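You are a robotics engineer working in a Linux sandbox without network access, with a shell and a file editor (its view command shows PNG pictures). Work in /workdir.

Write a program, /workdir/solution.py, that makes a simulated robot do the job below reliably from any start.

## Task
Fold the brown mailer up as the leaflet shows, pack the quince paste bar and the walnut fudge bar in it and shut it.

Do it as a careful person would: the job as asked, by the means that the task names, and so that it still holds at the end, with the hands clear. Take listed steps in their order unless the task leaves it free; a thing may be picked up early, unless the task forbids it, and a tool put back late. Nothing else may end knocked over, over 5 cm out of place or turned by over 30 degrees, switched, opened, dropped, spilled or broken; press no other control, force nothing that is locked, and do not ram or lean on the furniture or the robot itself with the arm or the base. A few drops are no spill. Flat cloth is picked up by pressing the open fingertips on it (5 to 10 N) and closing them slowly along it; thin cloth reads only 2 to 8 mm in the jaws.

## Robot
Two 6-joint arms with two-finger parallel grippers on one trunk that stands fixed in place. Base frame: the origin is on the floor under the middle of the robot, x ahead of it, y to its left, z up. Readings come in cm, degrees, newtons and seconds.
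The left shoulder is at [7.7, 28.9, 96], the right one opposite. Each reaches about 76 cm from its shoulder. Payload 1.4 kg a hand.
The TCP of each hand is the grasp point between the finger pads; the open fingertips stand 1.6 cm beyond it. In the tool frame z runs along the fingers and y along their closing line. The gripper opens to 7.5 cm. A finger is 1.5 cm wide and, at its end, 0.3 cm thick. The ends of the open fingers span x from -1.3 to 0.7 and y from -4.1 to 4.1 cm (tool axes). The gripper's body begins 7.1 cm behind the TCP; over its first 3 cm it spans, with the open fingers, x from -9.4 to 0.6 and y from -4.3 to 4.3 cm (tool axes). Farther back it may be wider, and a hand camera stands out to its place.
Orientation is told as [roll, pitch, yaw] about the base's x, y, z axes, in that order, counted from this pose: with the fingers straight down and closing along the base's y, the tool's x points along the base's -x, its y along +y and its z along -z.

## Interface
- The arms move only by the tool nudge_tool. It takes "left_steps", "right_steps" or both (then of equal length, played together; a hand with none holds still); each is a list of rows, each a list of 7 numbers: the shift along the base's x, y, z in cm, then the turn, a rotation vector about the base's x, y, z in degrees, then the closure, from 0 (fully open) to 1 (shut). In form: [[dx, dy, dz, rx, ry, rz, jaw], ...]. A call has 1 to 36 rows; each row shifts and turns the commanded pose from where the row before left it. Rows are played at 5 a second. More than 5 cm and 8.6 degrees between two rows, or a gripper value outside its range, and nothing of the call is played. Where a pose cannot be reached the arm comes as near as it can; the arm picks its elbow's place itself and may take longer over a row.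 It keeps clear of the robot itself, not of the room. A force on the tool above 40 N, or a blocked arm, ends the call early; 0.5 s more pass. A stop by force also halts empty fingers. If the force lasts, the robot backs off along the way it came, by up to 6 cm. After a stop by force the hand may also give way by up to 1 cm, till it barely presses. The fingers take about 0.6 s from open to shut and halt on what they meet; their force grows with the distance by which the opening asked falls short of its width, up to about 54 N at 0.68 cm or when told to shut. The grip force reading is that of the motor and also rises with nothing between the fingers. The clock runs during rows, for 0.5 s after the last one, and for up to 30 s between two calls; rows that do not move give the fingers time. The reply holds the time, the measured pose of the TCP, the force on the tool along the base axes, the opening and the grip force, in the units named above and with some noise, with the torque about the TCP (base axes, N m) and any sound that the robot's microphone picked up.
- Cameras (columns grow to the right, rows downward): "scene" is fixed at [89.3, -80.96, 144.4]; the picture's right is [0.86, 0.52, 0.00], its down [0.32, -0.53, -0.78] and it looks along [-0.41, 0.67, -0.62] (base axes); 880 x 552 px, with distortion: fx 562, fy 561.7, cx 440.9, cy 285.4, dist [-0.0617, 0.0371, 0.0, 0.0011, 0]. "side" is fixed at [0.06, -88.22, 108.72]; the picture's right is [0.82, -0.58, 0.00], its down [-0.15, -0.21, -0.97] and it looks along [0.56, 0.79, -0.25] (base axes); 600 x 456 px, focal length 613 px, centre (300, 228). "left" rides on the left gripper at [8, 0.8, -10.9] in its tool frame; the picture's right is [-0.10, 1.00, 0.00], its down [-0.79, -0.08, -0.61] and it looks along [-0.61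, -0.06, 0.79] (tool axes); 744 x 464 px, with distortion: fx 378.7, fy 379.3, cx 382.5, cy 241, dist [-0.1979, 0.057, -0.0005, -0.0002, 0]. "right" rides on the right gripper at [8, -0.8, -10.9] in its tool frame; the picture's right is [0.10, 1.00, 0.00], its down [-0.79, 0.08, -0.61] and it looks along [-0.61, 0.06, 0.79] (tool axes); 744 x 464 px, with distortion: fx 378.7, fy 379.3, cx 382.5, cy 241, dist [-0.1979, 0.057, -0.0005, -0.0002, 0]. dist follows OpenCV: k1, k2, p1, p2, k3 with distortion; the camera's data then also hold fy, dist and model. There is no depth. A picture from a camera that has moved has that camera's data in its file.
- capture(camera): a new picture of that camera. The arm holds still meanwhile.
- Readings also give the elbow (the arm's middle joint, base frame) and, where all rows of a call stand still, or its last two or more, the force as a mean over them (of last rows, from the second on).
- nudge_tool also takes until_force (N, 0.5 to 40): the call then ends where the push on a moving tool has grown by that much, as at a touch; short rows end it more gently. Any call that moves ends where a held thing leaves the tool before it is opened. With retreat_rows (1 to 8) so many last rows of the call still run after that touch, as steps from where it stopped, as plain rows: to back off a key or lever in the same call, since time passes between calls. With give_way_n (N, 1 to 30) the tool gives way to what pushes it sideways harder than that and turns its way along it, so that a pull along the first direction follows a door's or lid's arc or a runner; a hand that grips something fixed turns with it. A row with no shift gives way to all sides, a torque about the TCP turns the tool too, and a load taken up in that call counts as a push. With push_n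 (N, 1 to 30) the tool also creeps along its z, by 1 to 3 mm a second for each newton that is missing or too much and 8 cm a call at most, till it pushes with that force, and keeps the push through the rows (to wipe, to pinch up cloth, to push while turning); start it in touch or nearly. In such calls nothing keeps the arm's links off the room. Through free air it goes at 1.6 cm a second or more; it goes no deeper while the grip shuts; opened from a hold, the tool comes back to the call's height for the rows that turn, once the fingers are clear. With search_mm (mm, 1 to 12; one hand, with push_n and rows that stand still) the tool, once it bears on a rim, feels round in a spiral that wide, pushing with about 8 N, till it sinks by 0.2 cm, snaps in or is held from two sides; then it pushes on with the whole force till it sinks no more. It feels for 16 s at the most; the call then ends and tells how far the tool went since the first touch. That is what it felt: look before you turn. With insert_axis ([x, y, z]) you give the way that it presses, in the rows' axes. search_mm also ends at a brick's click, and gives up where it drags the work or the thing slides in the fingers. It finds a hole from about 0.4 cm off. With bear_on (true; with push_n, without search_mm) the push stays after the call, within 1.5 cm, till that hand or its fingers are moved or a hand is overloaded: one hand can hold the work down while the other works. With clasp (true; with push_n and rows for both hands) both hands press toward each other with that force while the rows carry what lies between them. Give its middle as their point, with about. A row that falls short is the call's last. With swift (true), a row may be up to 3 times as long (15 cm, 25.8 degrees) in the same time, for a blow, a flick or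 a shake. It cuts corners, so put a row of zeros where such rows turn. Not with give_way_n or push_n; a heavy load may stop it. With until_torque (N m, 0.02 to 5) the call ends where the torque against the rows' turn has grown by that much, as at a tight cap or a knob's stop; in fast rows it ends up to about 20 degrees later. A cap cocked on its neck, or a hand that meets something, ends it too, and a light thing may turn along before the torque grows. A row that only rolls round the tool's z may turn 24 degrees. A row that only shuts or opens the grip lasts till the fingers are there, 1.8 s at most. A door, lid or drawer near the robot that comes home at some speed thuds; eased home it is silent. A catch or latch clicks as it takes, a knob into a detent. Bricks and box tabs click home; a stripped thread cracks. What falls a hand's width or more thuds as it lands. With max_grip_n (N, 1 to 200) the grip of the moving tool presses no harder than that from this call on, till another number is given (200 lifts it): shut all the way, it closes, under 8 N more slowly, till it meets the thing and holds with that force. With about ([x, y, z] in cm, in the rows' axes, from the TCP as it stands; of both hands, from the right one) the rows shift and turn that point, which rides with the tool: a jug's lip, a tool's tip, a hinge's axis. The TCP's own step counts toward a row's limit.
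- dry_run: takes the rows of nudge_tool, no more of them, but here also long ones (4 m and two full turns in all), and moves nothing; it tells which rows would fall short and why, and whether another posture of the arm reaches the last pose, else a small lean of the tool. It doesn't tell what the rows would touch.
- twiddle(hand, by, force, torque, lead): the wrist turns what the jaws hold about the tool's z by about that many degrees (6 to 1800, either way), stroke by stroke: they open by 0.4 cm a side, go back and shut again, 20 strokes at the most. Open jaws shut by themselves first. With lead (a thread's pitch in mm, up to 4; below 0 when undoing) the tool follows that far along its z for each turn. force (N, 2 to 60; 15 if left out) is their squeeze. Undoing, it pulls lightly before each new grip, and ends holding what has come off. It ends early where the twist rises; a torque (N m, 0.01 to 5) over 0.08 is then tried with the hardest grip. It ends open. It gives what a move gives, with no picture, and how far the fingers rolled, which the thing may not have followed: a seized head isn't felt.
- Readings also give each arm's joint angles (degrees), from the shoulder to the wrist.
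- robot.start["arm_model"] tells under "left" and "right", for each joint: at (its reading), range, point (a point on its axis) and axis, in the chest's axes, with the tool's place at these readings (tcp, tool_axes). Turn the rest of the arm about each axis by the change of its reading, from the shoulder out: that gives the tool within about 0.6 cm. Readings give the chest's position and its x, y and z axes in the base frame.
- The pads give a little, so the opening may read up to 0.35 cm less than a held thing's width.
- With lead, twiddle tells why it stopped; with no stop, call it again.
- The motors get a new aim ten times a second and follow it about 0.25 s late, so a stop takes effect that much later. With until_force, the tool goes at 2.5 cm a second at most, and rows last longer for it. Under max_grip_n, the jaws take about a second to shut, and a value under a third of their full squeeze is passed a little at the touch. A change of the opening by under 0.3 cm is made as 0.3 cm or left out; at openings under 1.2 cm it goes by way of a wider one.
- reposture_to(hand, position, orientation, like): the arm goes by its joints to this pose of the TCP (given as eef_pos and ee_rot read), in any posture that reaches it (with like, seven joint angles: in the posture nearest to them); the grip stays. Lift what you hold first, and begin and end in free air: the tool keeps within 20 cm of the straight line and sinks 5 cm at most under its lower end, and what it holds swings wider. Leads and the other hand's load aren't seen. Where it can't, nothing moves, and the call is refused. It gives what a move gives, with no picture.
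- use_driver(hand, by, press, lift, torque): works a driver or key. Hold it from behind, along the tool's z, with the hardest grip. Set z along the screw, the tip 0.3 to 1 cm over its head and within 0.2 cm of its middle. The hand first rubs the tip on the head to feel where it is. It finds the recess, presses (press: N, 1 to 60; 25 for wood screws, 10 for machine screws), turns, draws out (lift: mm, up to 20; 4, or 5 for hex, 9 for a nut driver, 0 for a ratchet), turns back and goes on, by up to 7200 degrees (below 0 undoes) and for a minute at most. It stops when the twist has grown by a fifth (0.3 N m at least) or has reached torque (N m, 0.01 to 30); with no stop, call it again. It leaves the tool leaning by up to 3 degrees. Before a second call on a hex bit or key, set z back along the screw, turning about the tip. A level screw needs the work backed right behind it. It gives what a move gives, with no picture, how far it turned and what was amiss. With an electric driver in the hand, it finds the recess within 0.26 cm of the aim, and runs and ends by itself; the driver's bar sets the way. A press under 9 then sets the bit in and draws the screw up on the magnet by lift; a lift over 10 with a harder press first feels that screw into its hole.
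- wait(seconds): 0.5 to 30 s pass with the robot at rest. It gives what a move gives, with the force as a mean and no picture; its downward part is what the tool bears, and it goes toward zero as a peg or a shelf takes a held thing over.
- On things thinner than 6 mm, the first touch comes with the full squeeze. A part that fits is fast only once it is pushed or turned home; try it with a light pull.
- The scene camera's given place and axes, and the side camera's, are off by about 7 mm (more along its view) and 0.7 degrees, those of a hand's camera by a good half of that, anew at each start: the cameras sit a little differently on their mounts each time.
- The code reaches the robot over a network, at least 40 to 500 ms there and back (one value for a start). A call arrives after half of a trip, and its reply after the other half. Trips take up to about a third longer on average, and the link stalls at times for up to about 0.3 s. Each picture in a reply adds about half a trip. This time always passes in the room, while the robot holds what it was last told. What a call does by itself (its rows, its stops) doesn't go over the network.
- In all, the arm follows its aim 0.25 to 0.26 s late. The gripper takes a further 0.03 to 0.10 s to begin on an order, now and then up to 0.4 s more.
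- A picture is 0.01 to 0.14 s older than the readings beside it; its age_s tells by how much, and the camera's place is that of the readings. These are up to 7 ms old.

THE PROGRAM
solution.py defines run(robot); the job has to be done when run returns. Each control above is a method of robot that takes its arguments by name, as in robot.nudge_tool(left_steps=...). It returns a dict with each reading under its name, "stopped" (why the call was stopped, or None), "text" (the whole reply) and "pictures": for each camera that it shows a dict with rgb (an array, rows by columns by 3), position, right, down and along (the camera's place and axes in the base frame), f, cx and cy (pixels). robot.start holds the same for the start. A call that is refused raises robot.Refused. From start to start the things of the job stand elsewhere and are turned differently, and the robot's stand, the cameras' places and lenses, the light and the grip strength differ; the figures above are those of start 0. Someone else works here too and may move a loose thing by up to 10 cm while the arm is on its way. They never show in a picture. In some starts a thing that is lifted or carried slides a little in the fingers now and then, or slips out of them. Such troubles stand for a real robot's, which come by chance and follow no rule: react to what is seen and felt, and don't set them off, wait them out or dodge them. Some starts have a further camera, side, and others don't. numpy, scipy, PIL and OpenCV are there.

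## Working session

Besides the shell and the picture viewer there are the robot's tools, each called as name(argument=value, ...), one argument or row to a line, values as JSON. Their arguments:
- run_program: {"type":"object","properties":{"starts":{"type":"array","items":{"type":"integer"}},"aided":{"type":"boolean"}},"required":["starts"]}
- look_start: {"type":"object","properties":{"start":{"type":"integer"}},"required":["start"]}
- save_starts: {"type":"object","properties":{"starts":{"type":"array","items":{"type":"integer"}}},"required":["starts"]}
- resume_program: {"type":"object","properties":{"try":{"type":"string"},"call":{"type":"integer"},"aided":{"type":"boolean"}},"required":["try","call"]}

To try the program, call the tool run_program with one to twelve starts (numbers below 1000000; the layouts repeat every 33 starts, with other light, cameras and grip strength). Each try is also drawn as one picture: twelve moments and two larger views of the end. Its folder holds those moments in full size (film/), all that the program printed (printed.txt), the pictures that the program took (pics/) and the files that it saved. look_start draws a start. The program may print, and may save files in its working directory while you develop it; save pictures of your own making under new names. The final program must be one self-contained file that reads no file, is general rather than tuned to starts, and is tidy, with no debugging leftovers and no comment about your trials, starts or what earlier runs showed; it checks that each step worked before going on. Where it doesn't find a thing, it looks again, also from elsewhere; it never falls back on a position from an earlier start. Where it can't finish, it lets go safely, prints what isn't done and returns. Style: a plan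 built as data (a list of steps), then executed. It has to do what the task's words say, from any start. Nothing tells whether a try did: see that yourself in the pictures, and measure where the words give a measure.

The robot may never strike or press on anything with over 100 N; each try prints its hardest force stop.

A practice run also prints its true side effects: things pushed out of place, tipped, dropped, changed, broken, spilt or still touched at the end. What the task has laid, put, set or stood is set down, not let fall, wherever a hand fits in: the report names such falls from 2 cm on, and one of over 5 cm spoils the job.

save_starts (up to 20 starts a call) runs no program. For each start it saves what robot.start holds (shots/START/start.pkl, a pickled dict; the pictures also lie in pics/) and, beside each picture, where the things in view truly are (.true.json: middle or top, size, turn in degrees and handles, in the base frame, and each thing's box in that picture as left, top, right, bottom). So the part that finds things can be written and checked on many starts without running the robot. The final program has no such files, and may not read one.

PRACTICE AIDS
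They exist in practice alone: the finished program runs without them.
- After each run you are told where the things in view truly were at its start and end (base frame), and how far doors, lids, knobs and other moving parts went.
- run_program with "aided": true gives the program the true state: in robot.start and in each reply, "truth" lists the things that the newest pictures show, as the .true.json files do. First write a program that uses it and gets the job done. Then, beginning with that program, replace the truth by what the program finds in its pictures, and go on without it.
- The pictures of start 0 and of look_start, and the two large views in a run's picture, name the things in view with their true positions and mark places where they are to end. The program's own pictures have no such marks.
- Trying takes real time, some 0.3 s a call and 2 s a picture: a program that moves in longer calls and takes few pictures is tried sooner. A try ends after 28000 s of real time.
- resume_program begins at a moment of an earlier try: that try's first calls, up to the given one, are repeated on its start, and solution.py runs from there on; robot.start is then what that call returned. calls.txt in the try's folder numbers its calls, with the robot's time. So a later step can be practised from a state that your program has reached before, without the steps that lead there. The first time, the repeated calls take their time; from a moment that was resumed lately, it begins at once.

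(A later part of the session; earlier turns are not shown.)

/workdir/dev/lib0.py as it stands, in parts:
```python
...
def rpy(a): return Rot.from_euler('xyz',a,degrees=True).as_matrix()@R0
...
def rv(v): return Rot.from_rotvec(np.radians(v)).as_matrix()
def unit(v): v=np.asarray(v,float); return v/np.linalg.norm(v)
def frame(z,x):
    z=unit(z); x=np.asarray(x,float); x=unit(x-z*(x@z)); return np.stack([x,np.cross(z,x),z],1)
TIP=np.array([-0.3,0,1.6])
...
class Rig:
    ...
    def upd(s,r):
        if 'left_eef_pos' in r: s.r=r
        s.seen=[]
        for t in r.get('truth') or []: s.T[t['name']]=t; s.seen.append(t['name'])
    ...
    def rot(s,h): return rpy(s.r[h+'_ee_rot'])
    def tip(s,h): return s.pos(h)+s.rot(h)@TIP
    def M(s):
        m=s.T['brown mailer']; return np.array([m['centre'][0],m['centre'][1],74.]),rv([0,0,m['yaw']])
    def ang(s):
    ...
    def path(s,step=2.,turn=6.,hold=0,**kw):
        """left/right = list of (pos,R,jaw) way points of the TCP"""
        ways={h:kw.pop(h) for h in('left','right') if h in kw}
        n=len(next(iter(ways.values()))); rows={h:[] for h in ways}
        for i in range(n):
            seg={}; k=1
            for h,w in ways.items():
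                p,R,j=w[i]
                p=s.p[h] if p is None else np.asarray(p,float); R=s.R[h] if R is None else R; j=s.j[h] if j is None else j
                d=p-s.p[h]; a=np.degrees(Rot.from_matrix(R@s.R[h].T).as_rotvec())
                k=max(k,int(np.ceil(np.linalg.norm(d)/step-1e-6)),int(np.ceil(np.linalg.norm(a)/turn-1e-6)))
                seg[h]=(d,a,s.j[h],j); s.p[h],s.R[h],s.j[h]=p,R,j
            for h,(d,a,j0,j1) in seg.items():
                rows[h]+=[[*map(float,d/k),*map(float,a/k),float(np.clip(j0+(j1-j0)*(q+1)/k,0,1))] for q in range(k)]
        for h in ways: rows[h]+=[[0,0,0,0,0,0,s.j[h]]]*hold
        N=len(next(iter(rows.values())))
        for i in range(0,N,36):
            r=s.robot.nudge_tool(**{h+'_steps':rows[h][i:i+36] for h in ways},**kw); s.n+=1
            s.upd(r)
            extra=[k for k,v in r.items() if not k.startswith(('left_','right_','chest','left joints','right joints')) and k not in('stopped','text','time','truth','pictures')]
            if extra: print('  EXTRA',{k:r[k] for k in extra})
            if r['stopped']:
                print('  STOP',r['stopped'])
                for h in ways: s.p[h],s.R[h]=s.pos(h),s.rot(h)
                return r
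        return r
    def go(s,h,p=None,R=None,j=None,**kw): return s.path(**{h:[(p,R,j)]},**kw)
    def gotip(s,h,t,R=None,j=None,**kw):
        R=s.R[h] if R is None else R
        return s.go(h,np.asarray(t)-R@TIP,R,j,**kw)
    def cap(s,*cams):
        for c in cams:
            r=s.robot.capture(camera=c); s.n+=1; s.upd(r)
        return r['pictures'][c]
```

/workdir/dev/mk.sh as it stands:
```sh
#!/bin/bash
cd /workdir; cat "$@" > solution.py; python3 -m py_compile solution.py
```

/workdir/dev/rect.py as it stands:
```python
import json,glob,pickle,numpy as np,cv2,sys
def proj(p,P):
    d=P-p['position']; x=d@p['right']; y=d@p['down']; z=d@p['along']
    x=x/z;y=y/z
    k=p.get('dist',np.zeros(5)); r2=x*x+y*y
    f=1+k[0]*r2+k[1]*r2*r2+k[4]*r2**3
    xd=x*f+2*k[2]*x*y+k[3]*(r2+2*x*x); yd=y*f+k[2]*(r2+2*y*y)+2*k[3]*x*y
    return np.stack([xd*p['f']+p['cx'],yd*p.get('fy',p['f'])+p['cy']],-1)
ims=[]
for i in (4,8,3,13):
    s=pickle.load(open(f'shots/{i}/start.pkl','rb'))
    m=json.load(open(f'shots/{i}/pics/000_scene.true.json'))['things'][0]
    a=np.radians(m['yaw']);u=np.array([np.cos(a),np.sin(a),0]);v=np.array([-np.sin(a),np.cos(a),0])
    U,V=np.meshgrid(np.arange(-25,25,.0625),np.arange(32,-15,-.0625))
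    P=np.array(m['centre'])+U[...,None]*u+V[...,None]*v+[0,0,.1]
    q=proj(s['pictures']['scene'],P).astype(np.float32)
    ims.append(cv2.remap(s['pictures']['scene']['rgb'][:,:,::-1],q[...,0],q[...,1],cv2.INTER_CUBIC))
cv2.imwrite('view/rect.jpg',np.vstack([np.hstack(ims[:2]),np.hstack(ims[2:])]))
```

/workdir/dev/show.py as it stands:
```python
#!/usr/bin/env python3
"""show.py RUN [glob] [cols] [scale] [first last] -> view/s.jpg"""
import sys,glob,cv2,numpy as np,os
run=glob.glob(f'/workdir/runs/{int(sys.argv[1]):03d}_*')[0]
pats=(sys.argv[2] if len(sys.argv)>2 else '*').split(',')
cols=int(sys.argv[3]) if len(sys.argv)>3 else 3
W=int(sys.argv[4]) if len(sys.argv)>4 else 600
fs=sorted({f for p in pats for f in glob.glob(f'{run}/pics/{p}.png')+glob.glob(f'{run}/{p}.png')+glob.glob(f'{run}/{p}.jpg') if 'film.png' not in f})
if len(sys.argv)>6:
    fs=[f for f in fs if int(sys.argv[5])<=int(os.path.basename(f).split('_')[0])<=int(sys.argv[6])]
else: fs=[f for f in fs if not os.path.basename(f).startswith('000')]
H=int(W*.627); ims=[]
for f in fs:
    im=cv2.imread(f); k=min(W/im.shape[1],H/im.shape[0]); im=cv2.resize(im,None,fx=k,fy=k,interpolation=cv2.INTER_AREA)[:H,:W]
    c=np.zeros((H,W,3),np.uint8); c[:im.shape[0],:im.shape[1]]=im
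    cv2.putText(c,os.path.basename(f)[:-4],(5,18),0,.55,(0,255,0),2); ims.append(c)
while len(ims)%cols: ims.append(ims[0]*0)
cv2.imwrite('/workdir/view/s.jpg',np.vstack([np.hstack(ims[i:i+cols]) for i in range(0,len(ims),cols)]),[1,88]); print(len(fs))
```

run_program(
  starts=[30],
  aided=true,
)

```text
start 30: the program ran to its end; ended at 21 s after 17 calls; force stops 0; side effects: sweets box is still touched; picture: runs/007_start30/film.png
truly, at the start (base frame, cm): brown mailer middle [41.5, 4.7, 74.1], turned -96.0 degrees; quince paste bar middle [42.7, 35.6, 74.9], turned -150.0 degrees; brown mailer inside top [41.9, 4.7, 74.3], turned -96.0 degrees; walnut fudge bar middle [43.7, -32.4, 74.8], turned -103.0 degrees; brown mailer right front ear middle [31.8, -5.8, 74.1], turned to -0.0 degrees (shut 90.0, open 0.0); brown mailer right wall top middle [39.8, -11.0, 74.1], turned to 0.0 degrees (shut 90.0, open 0.0); brown mailer right inner wall middle [39.5, -14.3, 74.1], turned to 0.0 degrees (shut 90.0, open 0.0); brown mailer right outer wall middle [40.2, -7.6, 74.1], turned to -0.0 degrees (shut 90.0, open 0.0); brown mailer left front ear middle [34.2, 17.1, 74.1], turned to -0.0 degrees (shut 90.0, open 0.0); brown mailer front wall middle [32.9, 5.7, 74.1], turned to 0.0 degrees (shut 90.0, open 0.0); brown mailer right back ear middle [48.8, -7.6, 74.1], turned to 0.0 degrees (shut 90.0, open 0.0); brown mailer left outer wall middle [42.8, 17.1, 74.1], turned to -0.0 degrees (shut 90.0, open 0.0); brown mailer left wall top middle [43.2, 20.4, 74.1], turned to 0.0 degrees (shut 90.0, open 0.0); brown mailer left inner wall middle [43.5, 23.7, 74.1], turned to 0.0 degrees (shut 90.0, open 0.0); brown mailer back wall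 middle [50.2, 3.8, 74.1], turned to -0.0 degrees (shut 90.0, open 0.0); brown mailer left back ear middle [51.3, 15.3, 74.1], turned to 0.0 degrees (shut 90.0, open 0.0)
truly, at the end (base frame, cm): brown mailer middle [41.6, 4.6, 74.1], turned -96.0 degrees; quince paste bar middle [42.7, 35.6, 74.9], turned -150.0 degrees; brown mailer inside top [42.0, 4.6, 74.3], turned -96.0 degrees; walnut fudge bar middle [43.7, -32.4, 74.8], turned -103.0 degrees; brown mailer left outer wall middle [42.9, 17.0, 74.2], turned to 0.0 degrees (shut 90.0, open 0.0); brown mailer left back ear middle [51.3, 15.1, 74.2], turned to 0.0 degrees (shut 90.0, open 0.0); brown mailer front wall middle [32.9, 5.5, 74.2], turned to 0.0 degrees (shut 90.0, open 0.0); brown mailer right front ear middle [31.8, -5.9, 74.2], turned to 0.0 degrees (shut 90.0, open 0.0); brown mailer left wall top middle [43.2, 20.3, 74.2], turned to -0.0 degrees (shut 90.0, open 0.0); brown mailer back wall middle [50.2, 3.7, 74.1], turned to -0.0 degrees (shut 90.0, open 0.0); brown mailer left inner wall middle [43.6, 23.6, 74.2], turned to -0.0 degrees (shut 90.0, open 0.0); brown mailer left front ear middle [34.3, 17.0, 74.2], turned to 0.0 degrees (shut 90.0, open 0.0); brown mailer left lid wing middle [59.9, 13.2, 74.2], turned to 0.0 degrees (shut 90.0, open 0.0); brown mailer right outer wall middle [40.3, -7.7, 74.1], turned to -0.0 degrees (shut 90.0, open 0.0); brown mailer lid middle [58.7, 2.8, 74.1], turned to 0.0 degrees (shut 90.0, open 0.0); brown mailer right wall top middle [39.9, -11.1, 74.1], turned to 0.0 degrees (shut 90.0, open 0.0)
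truly, parts that move: brown mailer right front ear turns from 90 (shut) to 0 (open) degrees: -0 at the start, -0 to -0 on the way, 0 at the end; brown mailer right wall top turns from 90 (shut) to 0 (open) degrees: 0 at the start, 0 to 0 on the way, 0 at the end; brown mailer right inner wall turns from 90 (shut) to 0 (open) degrees: 0 at the start, 0 to 0 on the way, 0 at the end; brown mailer right outer wall turns from 90 (shut) to 0 (open) degrees: -0 at the start, -0 to -0 on the way, -0 at the end; brown mailer left front ear turns from 90 (shut) to 0 (open) degrees: -0 at the start, -0 to -0 on the way, 0 at the end; brown mailer front wall turns from 90 (shut) to 0 (open) degrees: 0 at the start, 0 to 0 on the way, 0 at the end; brown mailer right back ear turns from 90 (shut) to 0 (open) degrees: 0 at the start, 0 to 0 on the way, 0 at the end; brown mailer left outer wall turns from 90 (shut) to 0 (open) degrees: -0 at the start, -0 to -0 on the way, 0 at the end
down [  4.68 -12.36   0.26] [-2.6 -2.   5.4] M[41.6, 4.6, 74.1] y-96 t0 
drag [-5.78  3.5   0.23] [2.  1.9 5.7] M[41.6, 4.6, 74.1] y-96 t0 
  r [  4.68 -12.36   0.27] [-1.8 -1.8  5.3] M[41.6, 4.6, 74.1] y-96 t0 
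drag [-5.76  3.45  0.24] [3.5 1.3 6.4] M[41.6, 4.6, 74.1] y-96 t0 
  r [  4.68 -12.36   0.27] [-1.2 -0.7  3.2] M[41.6, 4.6, 74.1] y-96 t0 
drag [-5.75  3.38  0.29] [4.1 1.6 5.3] M[41.6, 4.6, 74.1] y-96 t0 
  r [  4.69 -12.36   0.27] [-1.3 -1.2  4.6] M[41.6, 4.6, 74.1] y-96 t0 
push [  4.93 -11.79   0.27] [-1.5 -1.8  1.4] M[41.6, 4.6, 74.1] y-96 t0 
5 [  4.96 -11.79   0.31] [-1.   0.4 -0.8] M[41.6, 4.6, 74.1] y-96 t0 
10 [  5.22 -11.8    0.39] [-0.7  1.1 -1.5] M[41.6, 4.6, 74.1] y-96 t0 
15 [  5.24 -11.68   1.03] [-0.1  0.9 -1.4] M[41.6, 4.6, 74.1] y-96 t0 
20 [  5.42 -11.43   1.49] [ 0.3 -0.6 -1. ] M[41.6, 4.6, 74.1] y-96 t0 
30 [  5.39 -10.96   2.49] [-0.4  0.4 -0.9] M[41.6, 4.6, 74.1] y-96 t0
```

```bash
cd /workdir; cat >> dev/lib0.py <<'E'

class Arm:
    J=[0,1,3,4,5,6]
    def __init__(s,m,chest):
        s.at=np.array(m['at'])[s.J]; s.pt=np.array(m['point'])[s.J]+chest; s.ax=np.array([unit(m['axis'][i]) for i in s.J])
        s.rng=np.array(m['range'])[s.J]; s.p0=np.array(m['tcp'])+chest
        u,_,vt=np.linalg.svd(np.array(m['tool_axes']).T); s.R0=u@vt
    def fk(s,q):
        R=np.eye(3); t=np.zeros(3); P=[];A=[]
        for i in range(6):
            P.append(R@s.pt[i]+t); A.append(R@s.ax[i])
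            Q=rv(s.ax[i]*(q[i]-s.at[i])); t=t+R@(s.pt[i]-Q@s.pt[i]); R=R@Q
        return R@s.p0+t,R@s.R0,np.array(P),np.array(A)
    def jac(s,q,pt=None):
        p,R,P,A=s.fk(q); p=p if pt is None else p+R@pt
        return np.vstack([np.cross(A,p-P).T,A.T])
    def ik(s,p,R,q):
        q=np.array(q,float)
        for _ in range(60):
            p1,R1,P,A=s.fk(q); e=np.r_[p-p1,20*Rot.from_matrix(R@R1.T).as_rotvec()]
            if np.linalg.norm(e)<1e-3: break
            J=np.vstack([np.cross(A,p1-P).T,20*A.T])
            d=np.degrees(np.linalg.solve(J.T@J+.5*np.eye(6),J.T@e)); q=np.clip(q+d*min(1,20/abs(d).max()),*s.rng.T)
        return q,np.linalg.norm(e)
def arms(robot):
    return {h:Arm(robot.start['arm_model'][h],np.array(robot.start['chest position'])) for h in('left','right')}
E
python3 - <<'E'
import re
s=open('/workdir/dev/lib0.py').read()
s=s.replace("            s.upd(r)\n            extra","            s.upd(r); s.log.append(dict(cmd={h:(s.p[h].copy(),s.R[h].copy(),s.j[h]) for h in s.p},r={k:v for k,v in r.items() if k not in('text','pictures')},last=i+36>=N)); pickle.dump((s.log,s.robot.start.get('arm_model')),open('log.pkl','wb'))\n            extra")
open('/workdir/dev/lib0.py','w').write(s)
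E
cat > dev/e2.py <<'E'
def run(robot):
    g=Rig(robot)
    c,Rm=g.M()
    W=lambda u,v,z: c+Rm@np.array([u,v,z],float)
    D=lambda u,v,z: Rm@np.array([u,v,z],float)
    def rep(t,h='right'): print(t,Rm.T@(g.tip(h)-c),np.array(g.r[h+'_ft_force']),np.degrees(Rot.from_matrix(g.rot(h)@g.R[h].T).as_rotvec()).round(1),g.r[h+'_width'],g.ang())
    Rl=frame(D(0.5,0,-1),D(0,-1,0))
    Rr=frame(D(0,0,-1),D(1,0,0))
    g.path(left=[(W(-6,2,10)-Rl@TIP,Rl,1)],right=[(W(5,-8.9,10)-Rr@TIP,Rr,0)])
    g.gotip('right',W(5,-8.8,3)); g.cap('right'); g.gotip('right',W(5,-8.8,-1.2)); rep('down'); g.cap('right')
    for w in (7.0,6.5,6.0):
        g.go('right',j=1-w/7.5,hold=3); rep(w)
    g.cap('right')
    piv=W(5,-5.4,-1.2); p0=g.p['right'].copy()
    for a in (5,10,15,20,30,40):
        Q=rv(D(-a,0,0)); g.go('right',piv+Q@(p0-piv),Q@Rr); rep(a)
    g.cap('right','scene')
    g.go('right',g.p['right']+[0,0,8],j=0); rep('up')
    g.gotip('left',W(-4,2,1.5)); g.gotip('left',W(-4,2,-1)); rep('press','left')
    for u in (-6,-8,-10,-12):
        g.gotip('left',W(u,2,-1)); rep('drag','left')
E
dev/mk.sh dev/lib0.py dev/e2.py
```

```text
(no output)
```

run_program(
  starts=[30],
  aided=true,
)

```text
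start 30: the program ran to its end; ended at 29 s after 24 calls; force stops 0; side effects: sweets box is still touched; picture: runs/008_start30/film.png
truly, at the start (base frame, cm): brown mailer middle [41.5, 4.7, 74.1], turned -96.0 degrees; quince paste bar middle [42.7, 35.6, 74.9], turned -150.0 degrees; brown mailer inside top [41.9, 4.7, 74.3], turned -96.0 degrees; walnut fudge bar middle [43.7, -32.4, 74.8], turned -103.0 degrees; brown mailer right front ear middle [31.8, -5.8, 74.1], turned to -0.0 degrees (shut 90.0, open 0.0); brown mailer right wall top middle [39.8, -11.0, 74.1], turned to 0.0 degrees (shut 90.0, open 0.0); brown mailer right inner wall middle [39.5, -14.3, 74.1], turned to 0.0 degrees (shut 90.0, open 0.0); brown mailer right outer wall middle [40.2, -7.6, 74.1], turned to -0.0 degrees (shut 90.0, open 0.0); brown mailer left front ear middle [34.2, 17.1, 74.1], turned to -0.0 degrees (shut 90.0, open 0.0); brown mailer front wall middle [32.9, 5.7, 74.1], turned to 0.0 degrees (shut 90.0, open 0.0); brown mailer right back ear middle [48.8, -7.6, 74.1], turned to 0.0 degrees (shut 90.0, open 0.0); brown mailer left outer wall middle [42.8, 17.1, 74.1], turned to -0.0 degrees (shut 90.0, open 0.0); brown mailer left wall top middle [43.2, 20.4, 74.1], turned to 0.0 degrees (shut 90.0, open 0.0); brown mailer left inner wall middle [43.5, 23.7, 74.1], turned to 0.0 degrees (shut 90.0, open 0.0); brown mailer back wall middle [50.2, 3.8, 74.1], turned to -0.0 degrees (shut 90.0, open 0.0); brown mailer left back ear middle [51.3, 15.3, 74.1], turned to 0.0 degrees (shut 90.0, open 0.0)
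truly, at the end (base frame, cm): brown mailer middle [41.5, 8.1, 74.2], turned -97.0 degrees; quince paste bar middle [42.7, 35.6, 74.9], turned -150.0 degrees; brown mailer inside top [41.9, 8.1, 74.3], turned -97.0 degrees; walnut fudge bar middle [43.7, -32.4, 74.8], turned -103.0 degrees; brown mailer left outer wall middle [43.1, 20.4, 74.2], turned to 0.0 degrees (shut 90.0, open 0.0); brown mailer left back ear middle [51.5, 18.4, 74.2], turned to 0.0 degrees (shut 90.0, open 0.0); brown mailer right front ear middle [31.5, -2.2, 74.2], turned to 0.0 degrees (shut 90.0, open 0.0); brown mailer left wall top middle [43.5, 23.8, 74.2], turned to 0.0 degrees (shut 90.0, open 0.0); brown mailer back wall middle [50.1, 7.0, 74.1], turned to -0.0 degrees (shut 90.0, open 0.0); brown mailer front wall middle [32.9, 9.2, 74.2], turned to 1.1 degrees (shut 90.0, open 0.0); brown mailer left inner wall middle [43.9, 27.1, 74.2], turned to 0.0 degrees (shut 90.0, open 0.0); brown mailer left front ear middle [34.5, 20.6, 74.2], turned to 0.0 degrees (shut 90.0, open 0.0); brown mailer right outer wall middle [39.9, -4.2, 74.2], turned to 0.0 degrees (shut 90.0, open 0.0); brown mailer right wall top middle [39.5, -7.5, 74.2], turned to -0.0 degrees (shut 90.0, open 0.0); brown mailer left lid wing middle [60.0, 16.3, 74.2], turned to 0.0 degrees (shut 90.0, open 0.0); brown mailer right inner wall middle [39.1, -10.9, 74.2], turned to -0.0 degrees (shut 90.0, open 0.0)
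truly, parts that move: brown mailer right front ear turns from 90 (shut) to 0 (open) degrees: -0 at the start, -0 to -0 on the way, 0 at the end; brown mailer right wall top turns from 90 (shut) to 0 (open) degrees: 0 at the start, 0 to 0 on the way, -0 at the end; brown mailer right inner wall turns from 90 (shut) to 0 (open) degrees: 0 at the start, 0 to 0 on the way, -0 at the end; brown mailer right outer wall turns from 90 (shut) to 0 (open) degrees: -0 at the start, -0 to -0 on the way, 0 at the end; brown mailer left front ear turns from 90 (shut) to 0 (open) degrees: -0 at the start, -0 to -0 on the way, 0 at the end; brown mailer front wall turns from 90 (shut) to 0 (open) degrees: 0 at the start, 0 to 1.2 on the way, 1.1 at the end; brown mailer right back ear turns from 90 (shut) to 0 (open) degrees: 0 at the start, 0 to 0 on the way, 0 at the end; brown mailer left outer wall turns from 90 (shut) to 0 (open) degrees: -0 at the start, -0 to -0 on the way, 0 at the end
down [ 4.73 -8.71  0.4 ] [-1.8 -1.5  6.9] [ 0.5 -0.3 -0.4] 7.5 M[41.5, 4.7, 74.2] y-96 t0 
7.0 [ 4.72 -8.59  0.36] [-1.8 -0.4  5.8] [ 0.3 -0.6 -0.2] 6.97 M[41.5, 4.7, 74.2] y-96 t0 
6.5 [ 4.72 -8.44  0.36] [0.5 0.8 5.8] [ 0.2 -0.9 -0.2] 6.46 M[41.4, 4.7, 74.2] y-96 t0 
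6.0 [ 4.71 -8.34  0.35] [-0.2  0.8  6.3] [ 0.2 -1.2 -0.2] 6.0 M[41.3, 4.8, 74.2] y-96 t0 
5 [ 4.73 -8.35  0.6 ] [-1.5 -1.9  4.7] [-0.1 -2.1 -0.3] 5.98 M[41.3, 4.8, 74.2] y-96 t0 fwall=1
10 [ 4.72 -8.36  0.87] [-2.  -1.5  5.2] [-0.2 -2.2 -0.1] 5.98 M[41.3, 4.8, 74.2] y-96 t0 fwall=1
  EXTRA {'right hand out of reach, approached as far as the arm can': 'row 1 (row 1: the arm would meet the other arm; short by 0.4 cm and 5.0 degrees)'}
15 [ 4.71 -8.34  0.88] [-1.2 -0.9  5.8] [-0.8 -7.3 -0.1] 5.98 M[41.3, 4.8, 74.2] y-96 t0 fwall=1
  EXTRA {'right hand out of reach, approached as far as the arm can': 'row 1 (row 1: the arm would meet the other arm; short by 0.3 cm and 5.0 degrees)'}
20 [ 4.71 -8.34  0.88] [-1.4 -0.9  5.7] [ -1.3 -12.2  -0.1] 5.98 M[41.3, 4.8, 74.2] y-96 t0 fwall=1
  EXTRA {'right hand out of reach, approached as far as the arm can': 'row 1 (row 1: the arm would meet the other arm; short by 0.4 cm and 5.0 degrees)'}
30 [ 4.71 -8.35  0.88] [-2.2 -1.3  4.8] [ -2.3 -22.1  -0.1] 5.98 M[41.3, 4.8, 74.2] y-96 t0 fwall=1
  EXTRA {'right hand out of reach, approached as far as the arm can': 'row 1 (row 1: the arm would meet the other arm; short by 0.3 cm and 5.0 degrees)'}
40 [ 4.71 -8.35  0.88] [-1.5 -0.5  5.2] [ -3.4 -32.   -0.1] 5.98 M[41.3, 4.8, 74.2] y-96 t0 fwall=1
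up [ 5.36 -9.01  6.82] [ 1.1  1.2 -1.6] [ -4.2 -29.6   0.2] 7.45 M[41.4, 4.8, 74.2] y-96 t0 fwall=1
press [-3.88  2.53  0.26] [-0.1  1.1  4.8] [-0.1 -0.8  0.2] 0.0 M[41.4, 4.8, 74.1] y-96 t0 fwall=1
drag [-4.78  2.66  0.29] [ 1.3 -1.   2.4] [-1.6 -0.9 -0.1] 0.0 M[41.4, 5.0, 74.1] y-96 t0 fwall=1
drag [-6.25  2.59  0.2 ] [ 1.1 -1.5  4.3] [-3.4 -0.7 -0.1] 0.0 M[41.4, 5.9, 74.2] y-97 t0 fwall=1
drag [-8.26  2.6   0.18] [ 2.5 -1.7  3.2] [-3.5 -0.6  0.1] 0.0 M[41.5, 6.9, 74.1] y-97 t0 fwall=1
drag [-10.33   2.48   0.13] [ 2.  -0.2  5. ] [-3.6 -0.5  0.2] 0.0 M[41.5, 8.1, 74.1] y-97 t0 fwall=1
```

```bash
cd /workdir; dev/show.py 8 '*right' 2 744
```

```text
4
```

View /workdir/view/s.jpg

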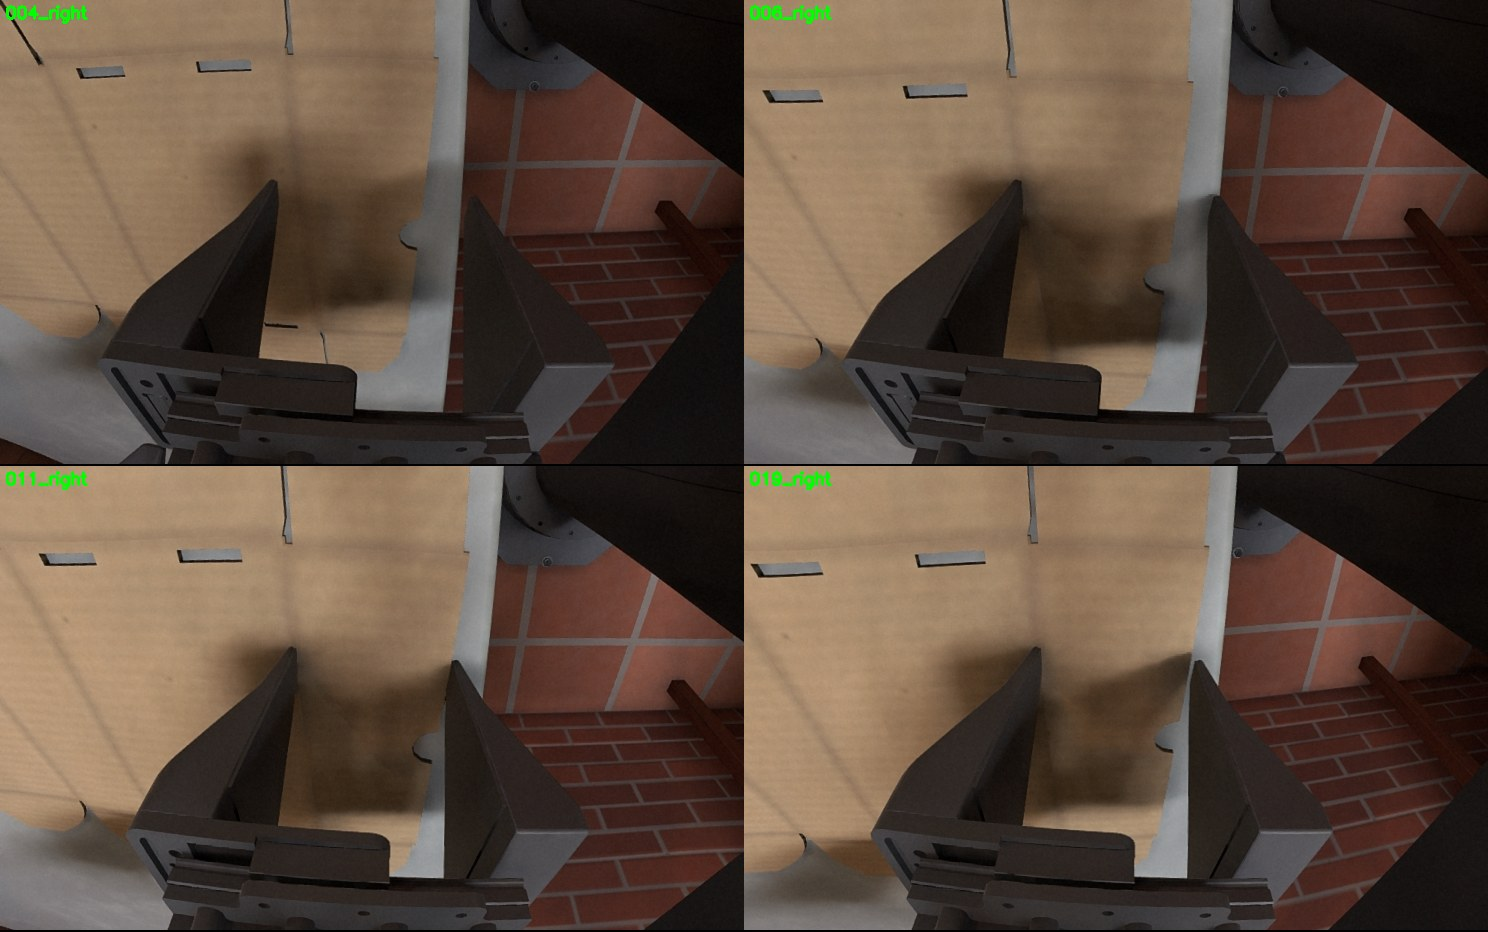

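```bash
cd /workdir; cat > dev/templ.py <<'E'
import json,glob,pickle,numpy as np,cv2,sys
exec(open('dev/rect.py').read().split('ims=[]')[0])
S=20
U,V=np.meshgrid(np.arange(-25*S,25*S+1)/S,np.arange(31*S,-14*S-1,-1)/S)
ims=[]
for i in (0,3,4,6,7,8,10,11,13,14,16,18,20,22,23,26,30,32,9,1):
    s=pickle.load(open(f'shots/{i}/start.pkl','rb'))
    m=json.load(open(f'shots/{i}/pics/000_scene.true.json'))['things'][0]
    a=np.radians(m['yaw']);u=np.array([np.cos(a),np.sin(a),0]);v=np.array([-np.sin(a),np.cos(a),0])
    P=np.array(m['centre'])+U[...,None]*u+V[...,None]*v+[0,0,.05]
    q=proj(s['pictures']['scene'],P).astype(np.float32)
    im=cv2.remap(s['pictures']['scene']['rgb'][:,:,::-1],q[...,0],q[...,1],cv2.INTER_CUBIC).astype(np.float32)+1
    L=np.log(im.mean(2)+1); L=L-cv2.GaussianBlur(L,(0,0),12)
    C=np.log((im[...,2]+5)/(im[...,0]+5)); lo,hi=np.median(C[20:140,120:250]),np.median(C[540:700,400:600])
    ims.append(np.dstack([np.clip((C-lo)/(hi-lo),0,1),L]))
ref=ims[8][...,0]; ref=(ref+ref[:,::-1])/2
for it in range(3):
    out=[]
    for im in ims:
        H=np.eye(3,dtype=np.float32)
        try:
            for sg in (12,4,1.5):
                cc,H=cv2.findTransformECC(cv2.GaussianBlur(ref,(0,0),sg)[::2,::2].copy(),cv2.GaussianBlur(im[...,0],(0,0),sg)[::2,::2].copy(),H,cv2.MOTION_HOMOGRAPHY,(3,30,1e-5))
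        except Exception as e: continue
        K=np.diag([2,2,1.]); o=cv2.warpPerspective(im,K@H@np.linalg.inv(K),im.shape[1::-1],flags=cv2.INTER_LINEAR|cv2.WARP_INVERSE_MAP)
        out+= [o,o[:,::-1]]
    avg=np.median(out,0); ref=avg[...,0].astype(np.float32).copy()
np.save('dev/avg.npy',avg)
L=avg[...,1]; 
from scipy.signal import find_peaks
def pk(p,x): 
    i,_=find_peaks(-p,prominence=.01); return np.round(x[i],2)
print('v creases',pk(L[:,400:470].mean(1),V[:,0])); print('u floor',pk(L[605:635].mean(0),U[0])); print('u ear',pk(L[760:810].mean(0),U[0])); print('u wing',pk(L[220:300].mean(0),U[0]))
vis=np.clip(128+(avg[...,0]-.5)*100+L*500,0,255).astype(np.uint8)[:,480:]
vis=cv2.cvtColor(cv2.resize(vis,None,fx=2,fy=2,interpolation=cv2.INTER_CUBIC),8)
for x in range(0,25): cv2.line(vis,(40+x*40,0),(40+x*40,8 if x%5 else 1800),(0,255,0) if x%5 else (0,160,0),1)
for y in range(-14,31):
    cv2.line(vis,(0,(31-y)*40),(8 if y%5 else 1100,(31-y)*40),(0,160,0),1); cv2.putText(vis,str(y),(10,(31-y)*40+4),0,.4,(0,0,255))
cv2.imwrite('view/s.jpg',vis)
big=cv2.resize(avg[...,0],None,fx=4,fy=4,interpolation=cv2.INTER_CUBIC)
cs,_=cv2.findContours((big>.5).astype(np.uint8),cv2.RETR_LIST,1)
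for c in cs:
    if len(c)>200:
        p=cv2.approxPolyDP(c,4,True)[:,0]; p=np.c_[(p[:,0]-1.5)/80-25,31-(p[:,1]-1.5)/80]
        if len(c)>5000 or p[:,0].min()>0 and p[:,0].max()<12: print(np.round(p[p[:,0]>-1.5],2).tolist())
E
python3 dev/templ.py
```

```text
v creases [ 28.2   22.85  20.15  11.7    7.55   5.55  -2.75  -6.05 -12.2 ]
u floor [-22.85 -16.85 -13.3   -9.8   -5.2    5.2    9.8   13.3   16.85  22.85]
u ear [-14.75  -9.55  -3.7    3.7    9.55  14.75]
u wing [-13.9   -8.55  -5.2   -4.4   -3.6   -2.8   -1.95  -1.15  -0.4    0.4
   1.15   1.95   2.8    3.6    4.4    5.2    8.55  13.9 ]
[[-1.46, -12.29], [-0.58, -11.56], [-0.12, -11.39], [0.12, -11.39], [0.58, -11.56], [1.42, -12.28], [2.03, -12.36], [5.78, -12.42], [9.19, -12.31], [9.82, -12.09], [10.71, -12.04], [10.76, -12.12], [10.97, -12.04], [12.09, -11.99], [12.56, -11.79], [13.19, -11.64], [13.14, -11.54], [13.51, -11.43], [13.97, -11.14], [14.36, -11.01], [14.51, -10.74], [14.91, -10.49], [15.06, -10.01], [14.99, -9.42], [15.04, -7.17], [14.89, -6.64], [15.26, -6.32], [16.04, -6.24], [16.28, -6.14], [16.43, -5.98], [16.94, -5.84], [18.01, -5.77], [18.43, -5.82], [18.51, -5.74], [18.83, -5.77], [18.96, -5.69], [19.47, -5.78], [19.54, -5.64], [19.98, -5.73], [20.38, -5.72], [20.16, -5.64], [20.48, -5.63], [20.64, -5.74], [21.18, -5.59], [21.44, -5.62], [21.52, -5.53], [22.44, -5.49], [22.96, -5.29], [23.07, -5.13], [23.41, -3.81], [23.44, -2.66], [23.14, -1.71], [23.14, 1.11], [23.44, 2.34], [23.39, 3.59], [23.21, 3.98], [23.12, 4.58], [22.88, 4.92], [22.69, 5.04], [16.69, 5.36], [16.01, 5.74], [15.32, 5.78], [14.93, 5.88], [14.83, 6.14], [14.96, 6.69], [14.94, 9.59], [14.79, 10.01], [14.03, 10.53], [12.44, 11.34], [11.74, 11.48], [10.11, 11.57], [9.51, 11.74], [9.33, 11.94], [10.89, 12.86], [11.78, 13.66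], [13.12, 15.27], [13.84, 16.39], [14.01, 16.86], [14.06, 17.77], [14.01, 19.84], [13.84, 20.34], [13.09, 20.68], [9.06, 22.06], [8.81, 22.22], [8.58, 22.73], [8.21, 23.07], [8.11, 23.38], [8.11, 25.51], [7.96, 26.83], [7.29, 27.69], [6.49, 28.17], [6.04, 28.29]]
```

View /workdir/view/s.jpg

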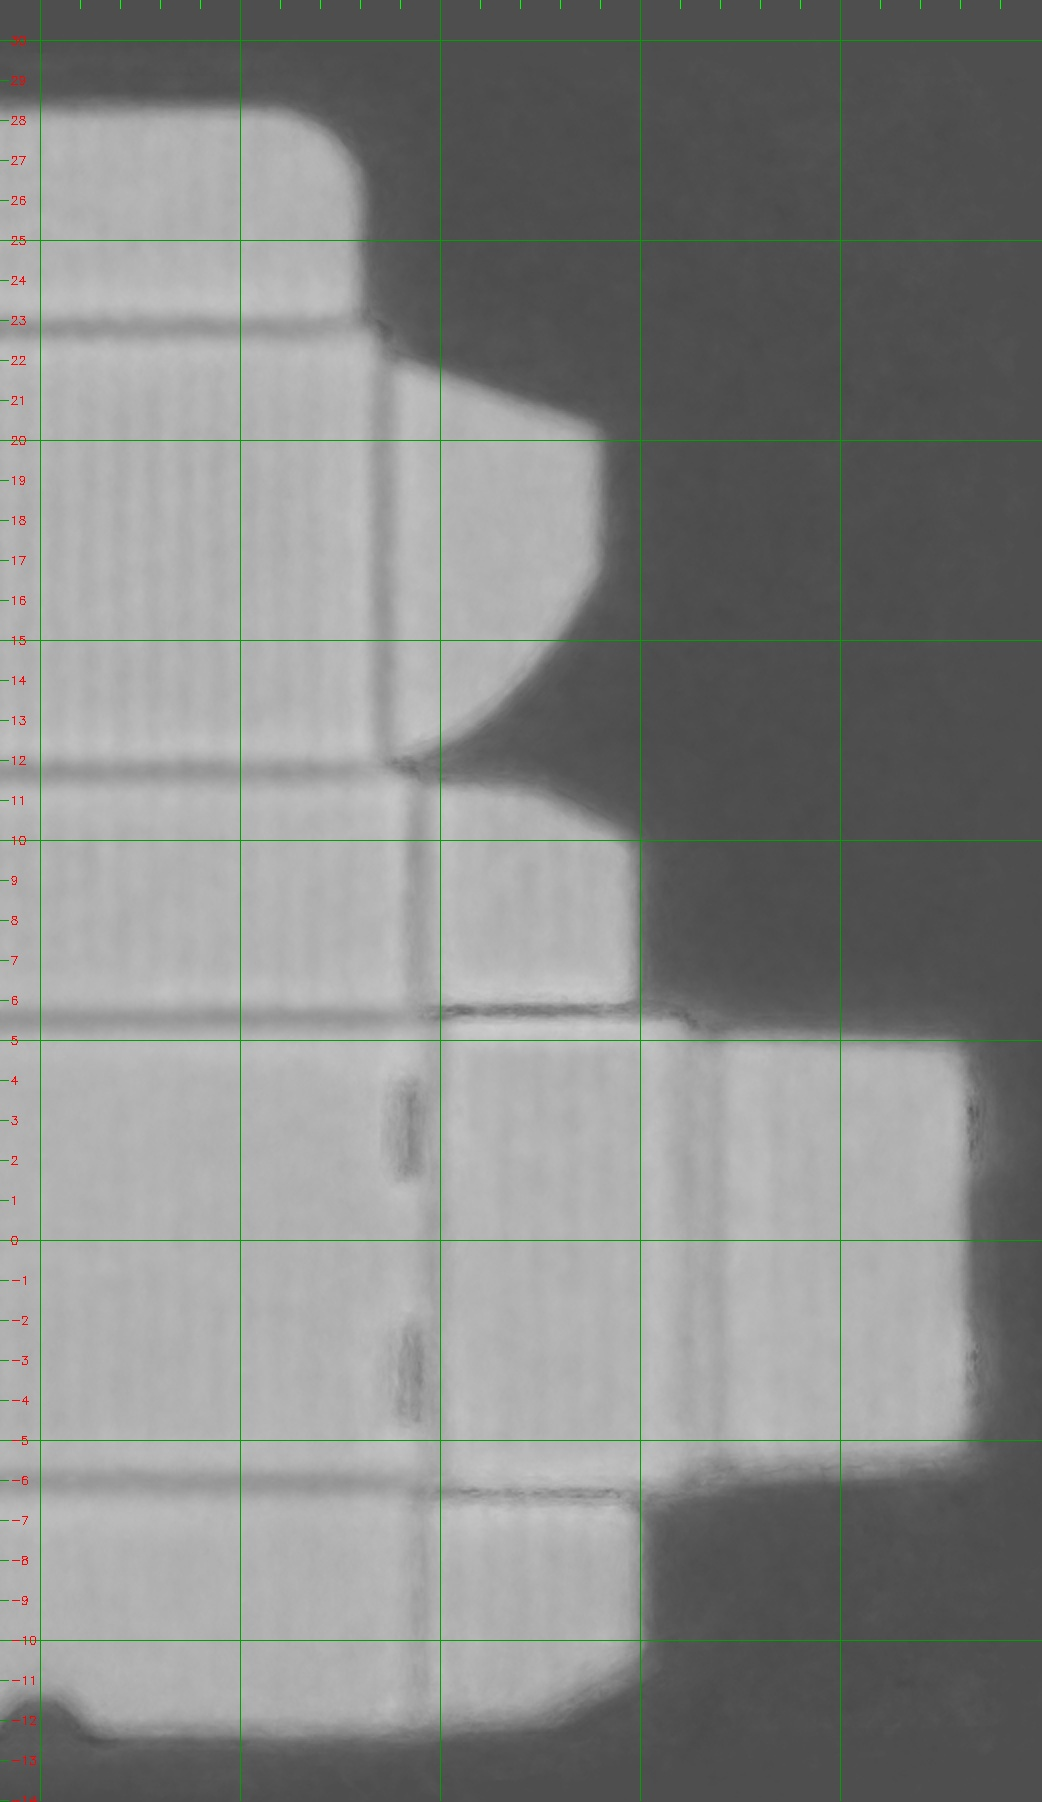

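```bash
cd /workdir; ls runs/008*/; cat > dev/fitk.py <<'E'
import sys,glob
exec(open('/workdir/dev/lib0.py').read())
rows=[]
for n in sys.argv[1:]:
  log,am=pickle.load(open(glob.glob(f'/workdir/runs/{int(n):03d}_*/log.pkl')[0],'rb'))
  for h in('left','right'):
    A=Arm(am[h],np.array(log[0]['r']['chest position']))
    for e in log:
        r=e['r']
        if any('reach' in k for k in r) or not e['last']: continue
        q=np.array(r[h+'_joint angles'])[A.J]
        qm,_=A.ik(np.array(r[h+'_eef_pos']),rpy(r[h+'_ee_rot']),q)
        qc,_=A.ik(*e['cmd'][h][:2],q)
        J=A.jac(q); tau=J.T@np.r_[np.array(r[h+'_ft_force'])/100,r[h+'_ft_torque']]
        rows.append(np.r_[np.radians(qm-qc),tau,qm-q])
rows=np.array(rows)
for i in range(6):
    x,y=rows[:,i],rows[:,6+i]; k=x@y/(x@x); print(i,'k %.1f'%k,'res %.2f'%np.std(y-k*x),'range',np.degrees([x.min(),x.max()]),'ikdiff %.2f'%np.abs(rows[:,12+i]).max())
E
python3 dev/fitk.py 8
```

```text
calls.txt
film
film.png
log.pkl
pics
printed.txt
solution.py
0 k 0.5 res 0.22 range [-0.04  8.76] ikdiff 0.08
1 k -0.3 res 1.04 range [-21.75  -0.4 ] ikdiff 0.17
2 k 0.1 res 0.70 range [-1.14 39.94] ikdiff 0.21
3 k 0.6 res 0.35 range [-19.72   2.05] ikdiff 0.17
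4 k 0.1 res 0.20 range [-3.47 20.24] ikdiff 0.08
5 k 0.0 res 0.06 range [ 0.22 15.24] ikdiff 0.10
```

```bash
cd /workdir; sed -i "s/^rows=np.array(rows)/rows=np.array(rows); rows=rows[np.abs(rows[:,:6]).max(1)<0.09]; print(len(rows))/" dev/fitk.py; python3 dev/fitk.py 8
cat > dev/e2.py <<'E'
def run(robot):
    g=Rig(robot)
    c,Rm=g.M()
    W=lambda u,v,z: c+Rm@np.array([u,v,z],float)
    D=lambda u,v,z: Rm@np.array([u,v,z],float)
    def rep(t,h='right'): print(t,Rm.T@(g.tip(h)-c),np.array(g.r[h+'_ft_force']),np.degrees(Rot.from_matrix(g.rot(h)@g.R[h].T).as_rotvec()).round(1),g.ang()[19:])
    Rv=rv(D(0,-25,0))@frame(D(0,0,-1),D(1,0,0))
    Rl=frame(D(0.5,0,-1),D(0,-1,0))
    g.path(left=[([30,32,95],Rl,1)],right=[(W(8,0,10),frame(D(0,0,-1),D(1,0,0)),0)]); g.cap('right')
    g.go('right',W(2,0,10),rv(D(0,15,0))@frame(D(0,0,-1),D(1,0,0))); g.cap('right')
    g.go('right',W(-3,0,13),rv(D(0,20,0))@frame(D(0,0,-1),D(1,0,0))); g.cap('right')
    g.go('right',W(2,12,13),rv(D(0,20,0))@frame(D(0,0,-1),D(1,0,0))); g.cap('right')
    Rr=frame(D(-0.2,0.3,-1),D(1,0,0))
    g.path(left=[(W(-6,3,10)-Rl@TIP,Rl,1)],right=[(W(5,-12.5,10)-Rr@TIP,Rr,1)])
    g.gotip('left',W(-6,3.5,1.5)); g.gotip('left',W(-6,3.5,-2))
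    g.gotip('right',W(5,-12.4,1.5)); g.gotip('right',W(5,-12.4,-0.35)); rep('down')
    g.gotip('right',W(5,-10,-0.1)); rep('push'); g.cap('right')
    for a in (5,10,15,20,30,45):
        r=4.5; g.gotip('right',W(5,-5.65-r*np.cos(np.radians(a)),6.5*np.sin(np.radians(a)))); rep(a)
    g.cap('right','scene')
E
dev/mk.sh dev/lib0.py dev/e2.py
```

```text
23
0 k 12.8 res 0.22 range [-0.04  1.  ] ikdiff 0.08
1 k 55.4 res 0.80 range [-2.05 -0.4 ] ikdiff 0.17
2 k 43.8 res 0.46 range [-1.14  1.02] ikdiff 0.21
3 k 8.5 res 0.34 range [-0.78  2.05] ikdiff 0.10
4 k 7.6 res 0.13 range [-3.47  1.75] ikdiff 0.08
5 k 5.7 res 0.04 range [0.22 1.37] ikdiff 0.10
```

run_program(
  starts=[30],
  aided=true,
)

```text
start 30: the program ran to its end; ended at 28 s after 23 calls; force stops 0; side effects: sweets box is still touched; picture: runs/009_start30/film.png
truly, at the start (base frame, cm): brown mailer middle [41.5, 4.7, 74.1], turned -96.0 degrees; quince paste bar middle [42.7, 35.6, 74.9], turned -150.0 degrees; brown mailer inside top [41.9, 4.7, 74.3], turned -96.0 degrees; walnut fudge bar middle [43.7, -32.4, 74.8], turned -103.0 degrees; brown mailer right front ear middle [31.8, -5.8, 74.1], turned to -0.0 degrees (shut 90.0, open 0.0); brown mailer right wall top middle [39.8, -11.0, 74.1], turned to 0.0 degrees (shut 90.0, open 0.0); brown mailer right inner wall middle [39.5, -14.3, 74.1], turned to 0.0 degrees (shut 90.0, open 0.0); brown mailer right outer wall middle [40.2, -7.6, 74.1], turned to -0.0 degrees (shut 90.0, open 0.0); brown mailer left front ear middle [34.2, 17.1, 74.1], turned to -0.0 degrees (shut 90.0, open 0.0); brown mailer front wall middle [32.9, 5.7, 74.1], turned to 0.0 degrees (shut 90.0, open 0.0); brown mailer right back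 ear middle [48.8, -7.6, 74.1], turned to 0.0 degrees (shut 90.0, open 0.0); brown mailer left outer wall middle [42.8, 17.1, 74.1], turned to -0.0 degrees (shut 90.0, open 0.0); brown mailer left wall top middle [43.2, 20.4, 74.1], turned to 0.0 degrees (shut 90.0, open 0.0); brown mailer left inner wall middle [43.5, 23.7, 74.1], turned to 0.0 degrees (shut 90.0, open 0.0); brown mailer back wall middle [50.2, 3.8, 74.1], turned to -0.0 degrees (shut 90.0, open 0.0); brown mailer left back ear middle [51.3, 15.3, 74.1], turned to 0.0 degrees (shut 90.0, open 0.0)
truly, at the end (base frame, cm): brown mailer middle [41.5, 4.7, 74.1], turned -96.0 degrees; quince paste bar middle [42.7, 35.6, 74.9], turned -150.0 degrees; brown mailer inside top [41.9, 4.6, 74.3], turned -96.0 degrees; walnut fudge bar middle [43.7, -32.4, 74.8], turned -103.0 degrees; brown mailer left outer wall middle [42.9, 17.0, 74.2], turned to 0.0 degrees (shut 90.0, open 0.0); brown mailer left back ear middle [51.3, 15.2, 74.2], turned to 0.0 degrees (shut 90.0, open 0.0); brown mailer back wall middle [50.2, 3.8, 74.1], turned to 0.0 degrees (shut 90.0, open 0.0); brown mailer front wall middle [32.9, 5.6, 74.2], turned to 0.0 degrees (shut 90.0, open 0.0); brown mailer left wall top middle [43.2, 20.4, 74.2], turned to -0.0 degrees (shut 90.0, open 0.0); brown mailer right front ear middle [31.8, -5.8, 74.2], turned to 0.0 degrees (shut 90.0, open 0.0); brown mailer left inner wall middle [43.6, 23.7, 74.2], turned to -0.0 degrees (shut 90.0, open 0.0); brown mailer left front ear middle [34.2, 17.0, 74.2], turned to 0.0 degrees (shut 90.0, open 0.0); brown mailer left lid wing middle [59.9, 13.2, 74.2], turned to 0.0 degrees (shut 90.0, open 0.0); brown mailer lid middle [58.7, 2.9, 74.1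], turned to -0.0 degrees (shut 90.0, open 0.0); brown mailer right outer wall middle [40.2, -7.7, 74.2], turned to 0.0 degrees (shut 90.0, open 0.0); brown mailer right back ear middle [48.8, -7.7, 74.2], turned to 0.0 degrees (shut 90.0, open 0.0)
truly, parts that move: brown mailer right front ear turns from 90 (shut) to 0 (open) degrees: -0 at the start, -0 to -0 on the way, 0 at the end; brown mailer right wall top turns from 90 (shut) to 0 (open) degrees: 0 at the start, 0 to 0 on the way, 0 at the end; brown mailer right inner wall turns from 90 (shut) to 0 (open) degrees: 0 at the start, 0 to 0 on the way, 0 at the end; brown mailer right outer wall turns from 90 (shut) to 0 (open) degrees: -0 at the start, -0 to -0 on the way, 0 at the end; brown mailer left front ear turns from 90 (shut) to 0 (open) degrees: -0 at the start, -0 to -0 on the way, 0 at the end; brown mailer front wall turns from 90 (shut) to 0 (open) degrees: 0 at the start, 0 to 0 on the way, 0 at the end; brown mailer right back ear turns from 90 (shut) to 0 (open) degrees: 0 at the start, 0 to 0 on the way, 0 at the end; brown mailer left outer wall turns from 90 (shut) to 0 (open) degrees: -0 at the start, -0 to -0 on the way, 0 at the end
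  EXTRA {'right hand out of reach, approached as far as the arm can': "row 5 (row 5: the arm can't take that pose from this posture; short by 1.9 cm and 0.0 degrees)"}
down [  2.86 -17.65   0.04] [-0.6 -0.3  0.8] [ 0.5 -0.   0. ] y-96 t0 
push [  3.12 -15.32   0.03] [ 0.  -1.   0.5] [-0.  -0.4 -0.2] y-96 t0 
5 [  3.42 -15.49   0.04] [ 0.6  0.8 -0.6] [-0.7 -0.2 -0.1] y-96 t0 
10 [  3.42 -15.41   0.42] [ 0.4  0.6 -1.1] [-0.9 -0.1 -0.2] y-96 t0 
15 [  3.27 -15.34   1.04] [-0.5  0.  -0.2] [-0.7 -0.1 -0.2] y-96 t0 
20 [  3.3  -15.3    1.46] [-0.4 -0.2  0. ] [-0.8 -0.1 -0.3] y-96 t0 
30 [  3.22 -14.93   2.68] [-0.3 -0.8 -0.7] [-0.7 -0.2 -0.2] y-96 t0 
45 [  3.16 -14.12   4.11] [-0.3  0.8 -1.6] [-0.6 -0.1 -0.2] y-96 t0
```

```bash
cd /workdir; python3 - <<'E'
s=open('/workdir/dev/lib0.py').read()
s=s.replace("""            if r['stopped']:
                print('  STOP',r['stopped'])""","""            if r['stopped'] or any('reach' in k for k in extra):
                print('  STOP',r['stopped'])""")
open('/workdir/dev/lib0.py','w').write(s)
s=open('/workdir/dev/e2.py').read()
s=s.replace("    g.go('right',W(2,12,13),rv(D(0,20,0))@frame(D(0,0,-1),D(1,0,0))); g.cap('right')\n","").replace("; g.cap('right')\n    g.go","\n    g.go")
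s=s.replace("    g.cap('right','scene')\n","""    g.cap('right','scene')
    for a in (60,75,90,105,120,135):
        def P(a,off): 
            a=np.radians(a); r=4.8
            return W(5,-5.65-r*np.cos(a)-off*np.sin(a),r*np.sin(a)-off*np.cos(a))
        g.gotip('right',P(a,0)); rep(a)
        g.gotip('right',P(a-35,0.5)); rep('  back')
    g.cap('right','scene')
""")
open('/workdir/dev/e2.py','w').write(s)
E
dev/mk.sh dev/lib0.py dev/e2.py; dev/show.py 9 '*right' 2 744 1 8
```

```text
3
```

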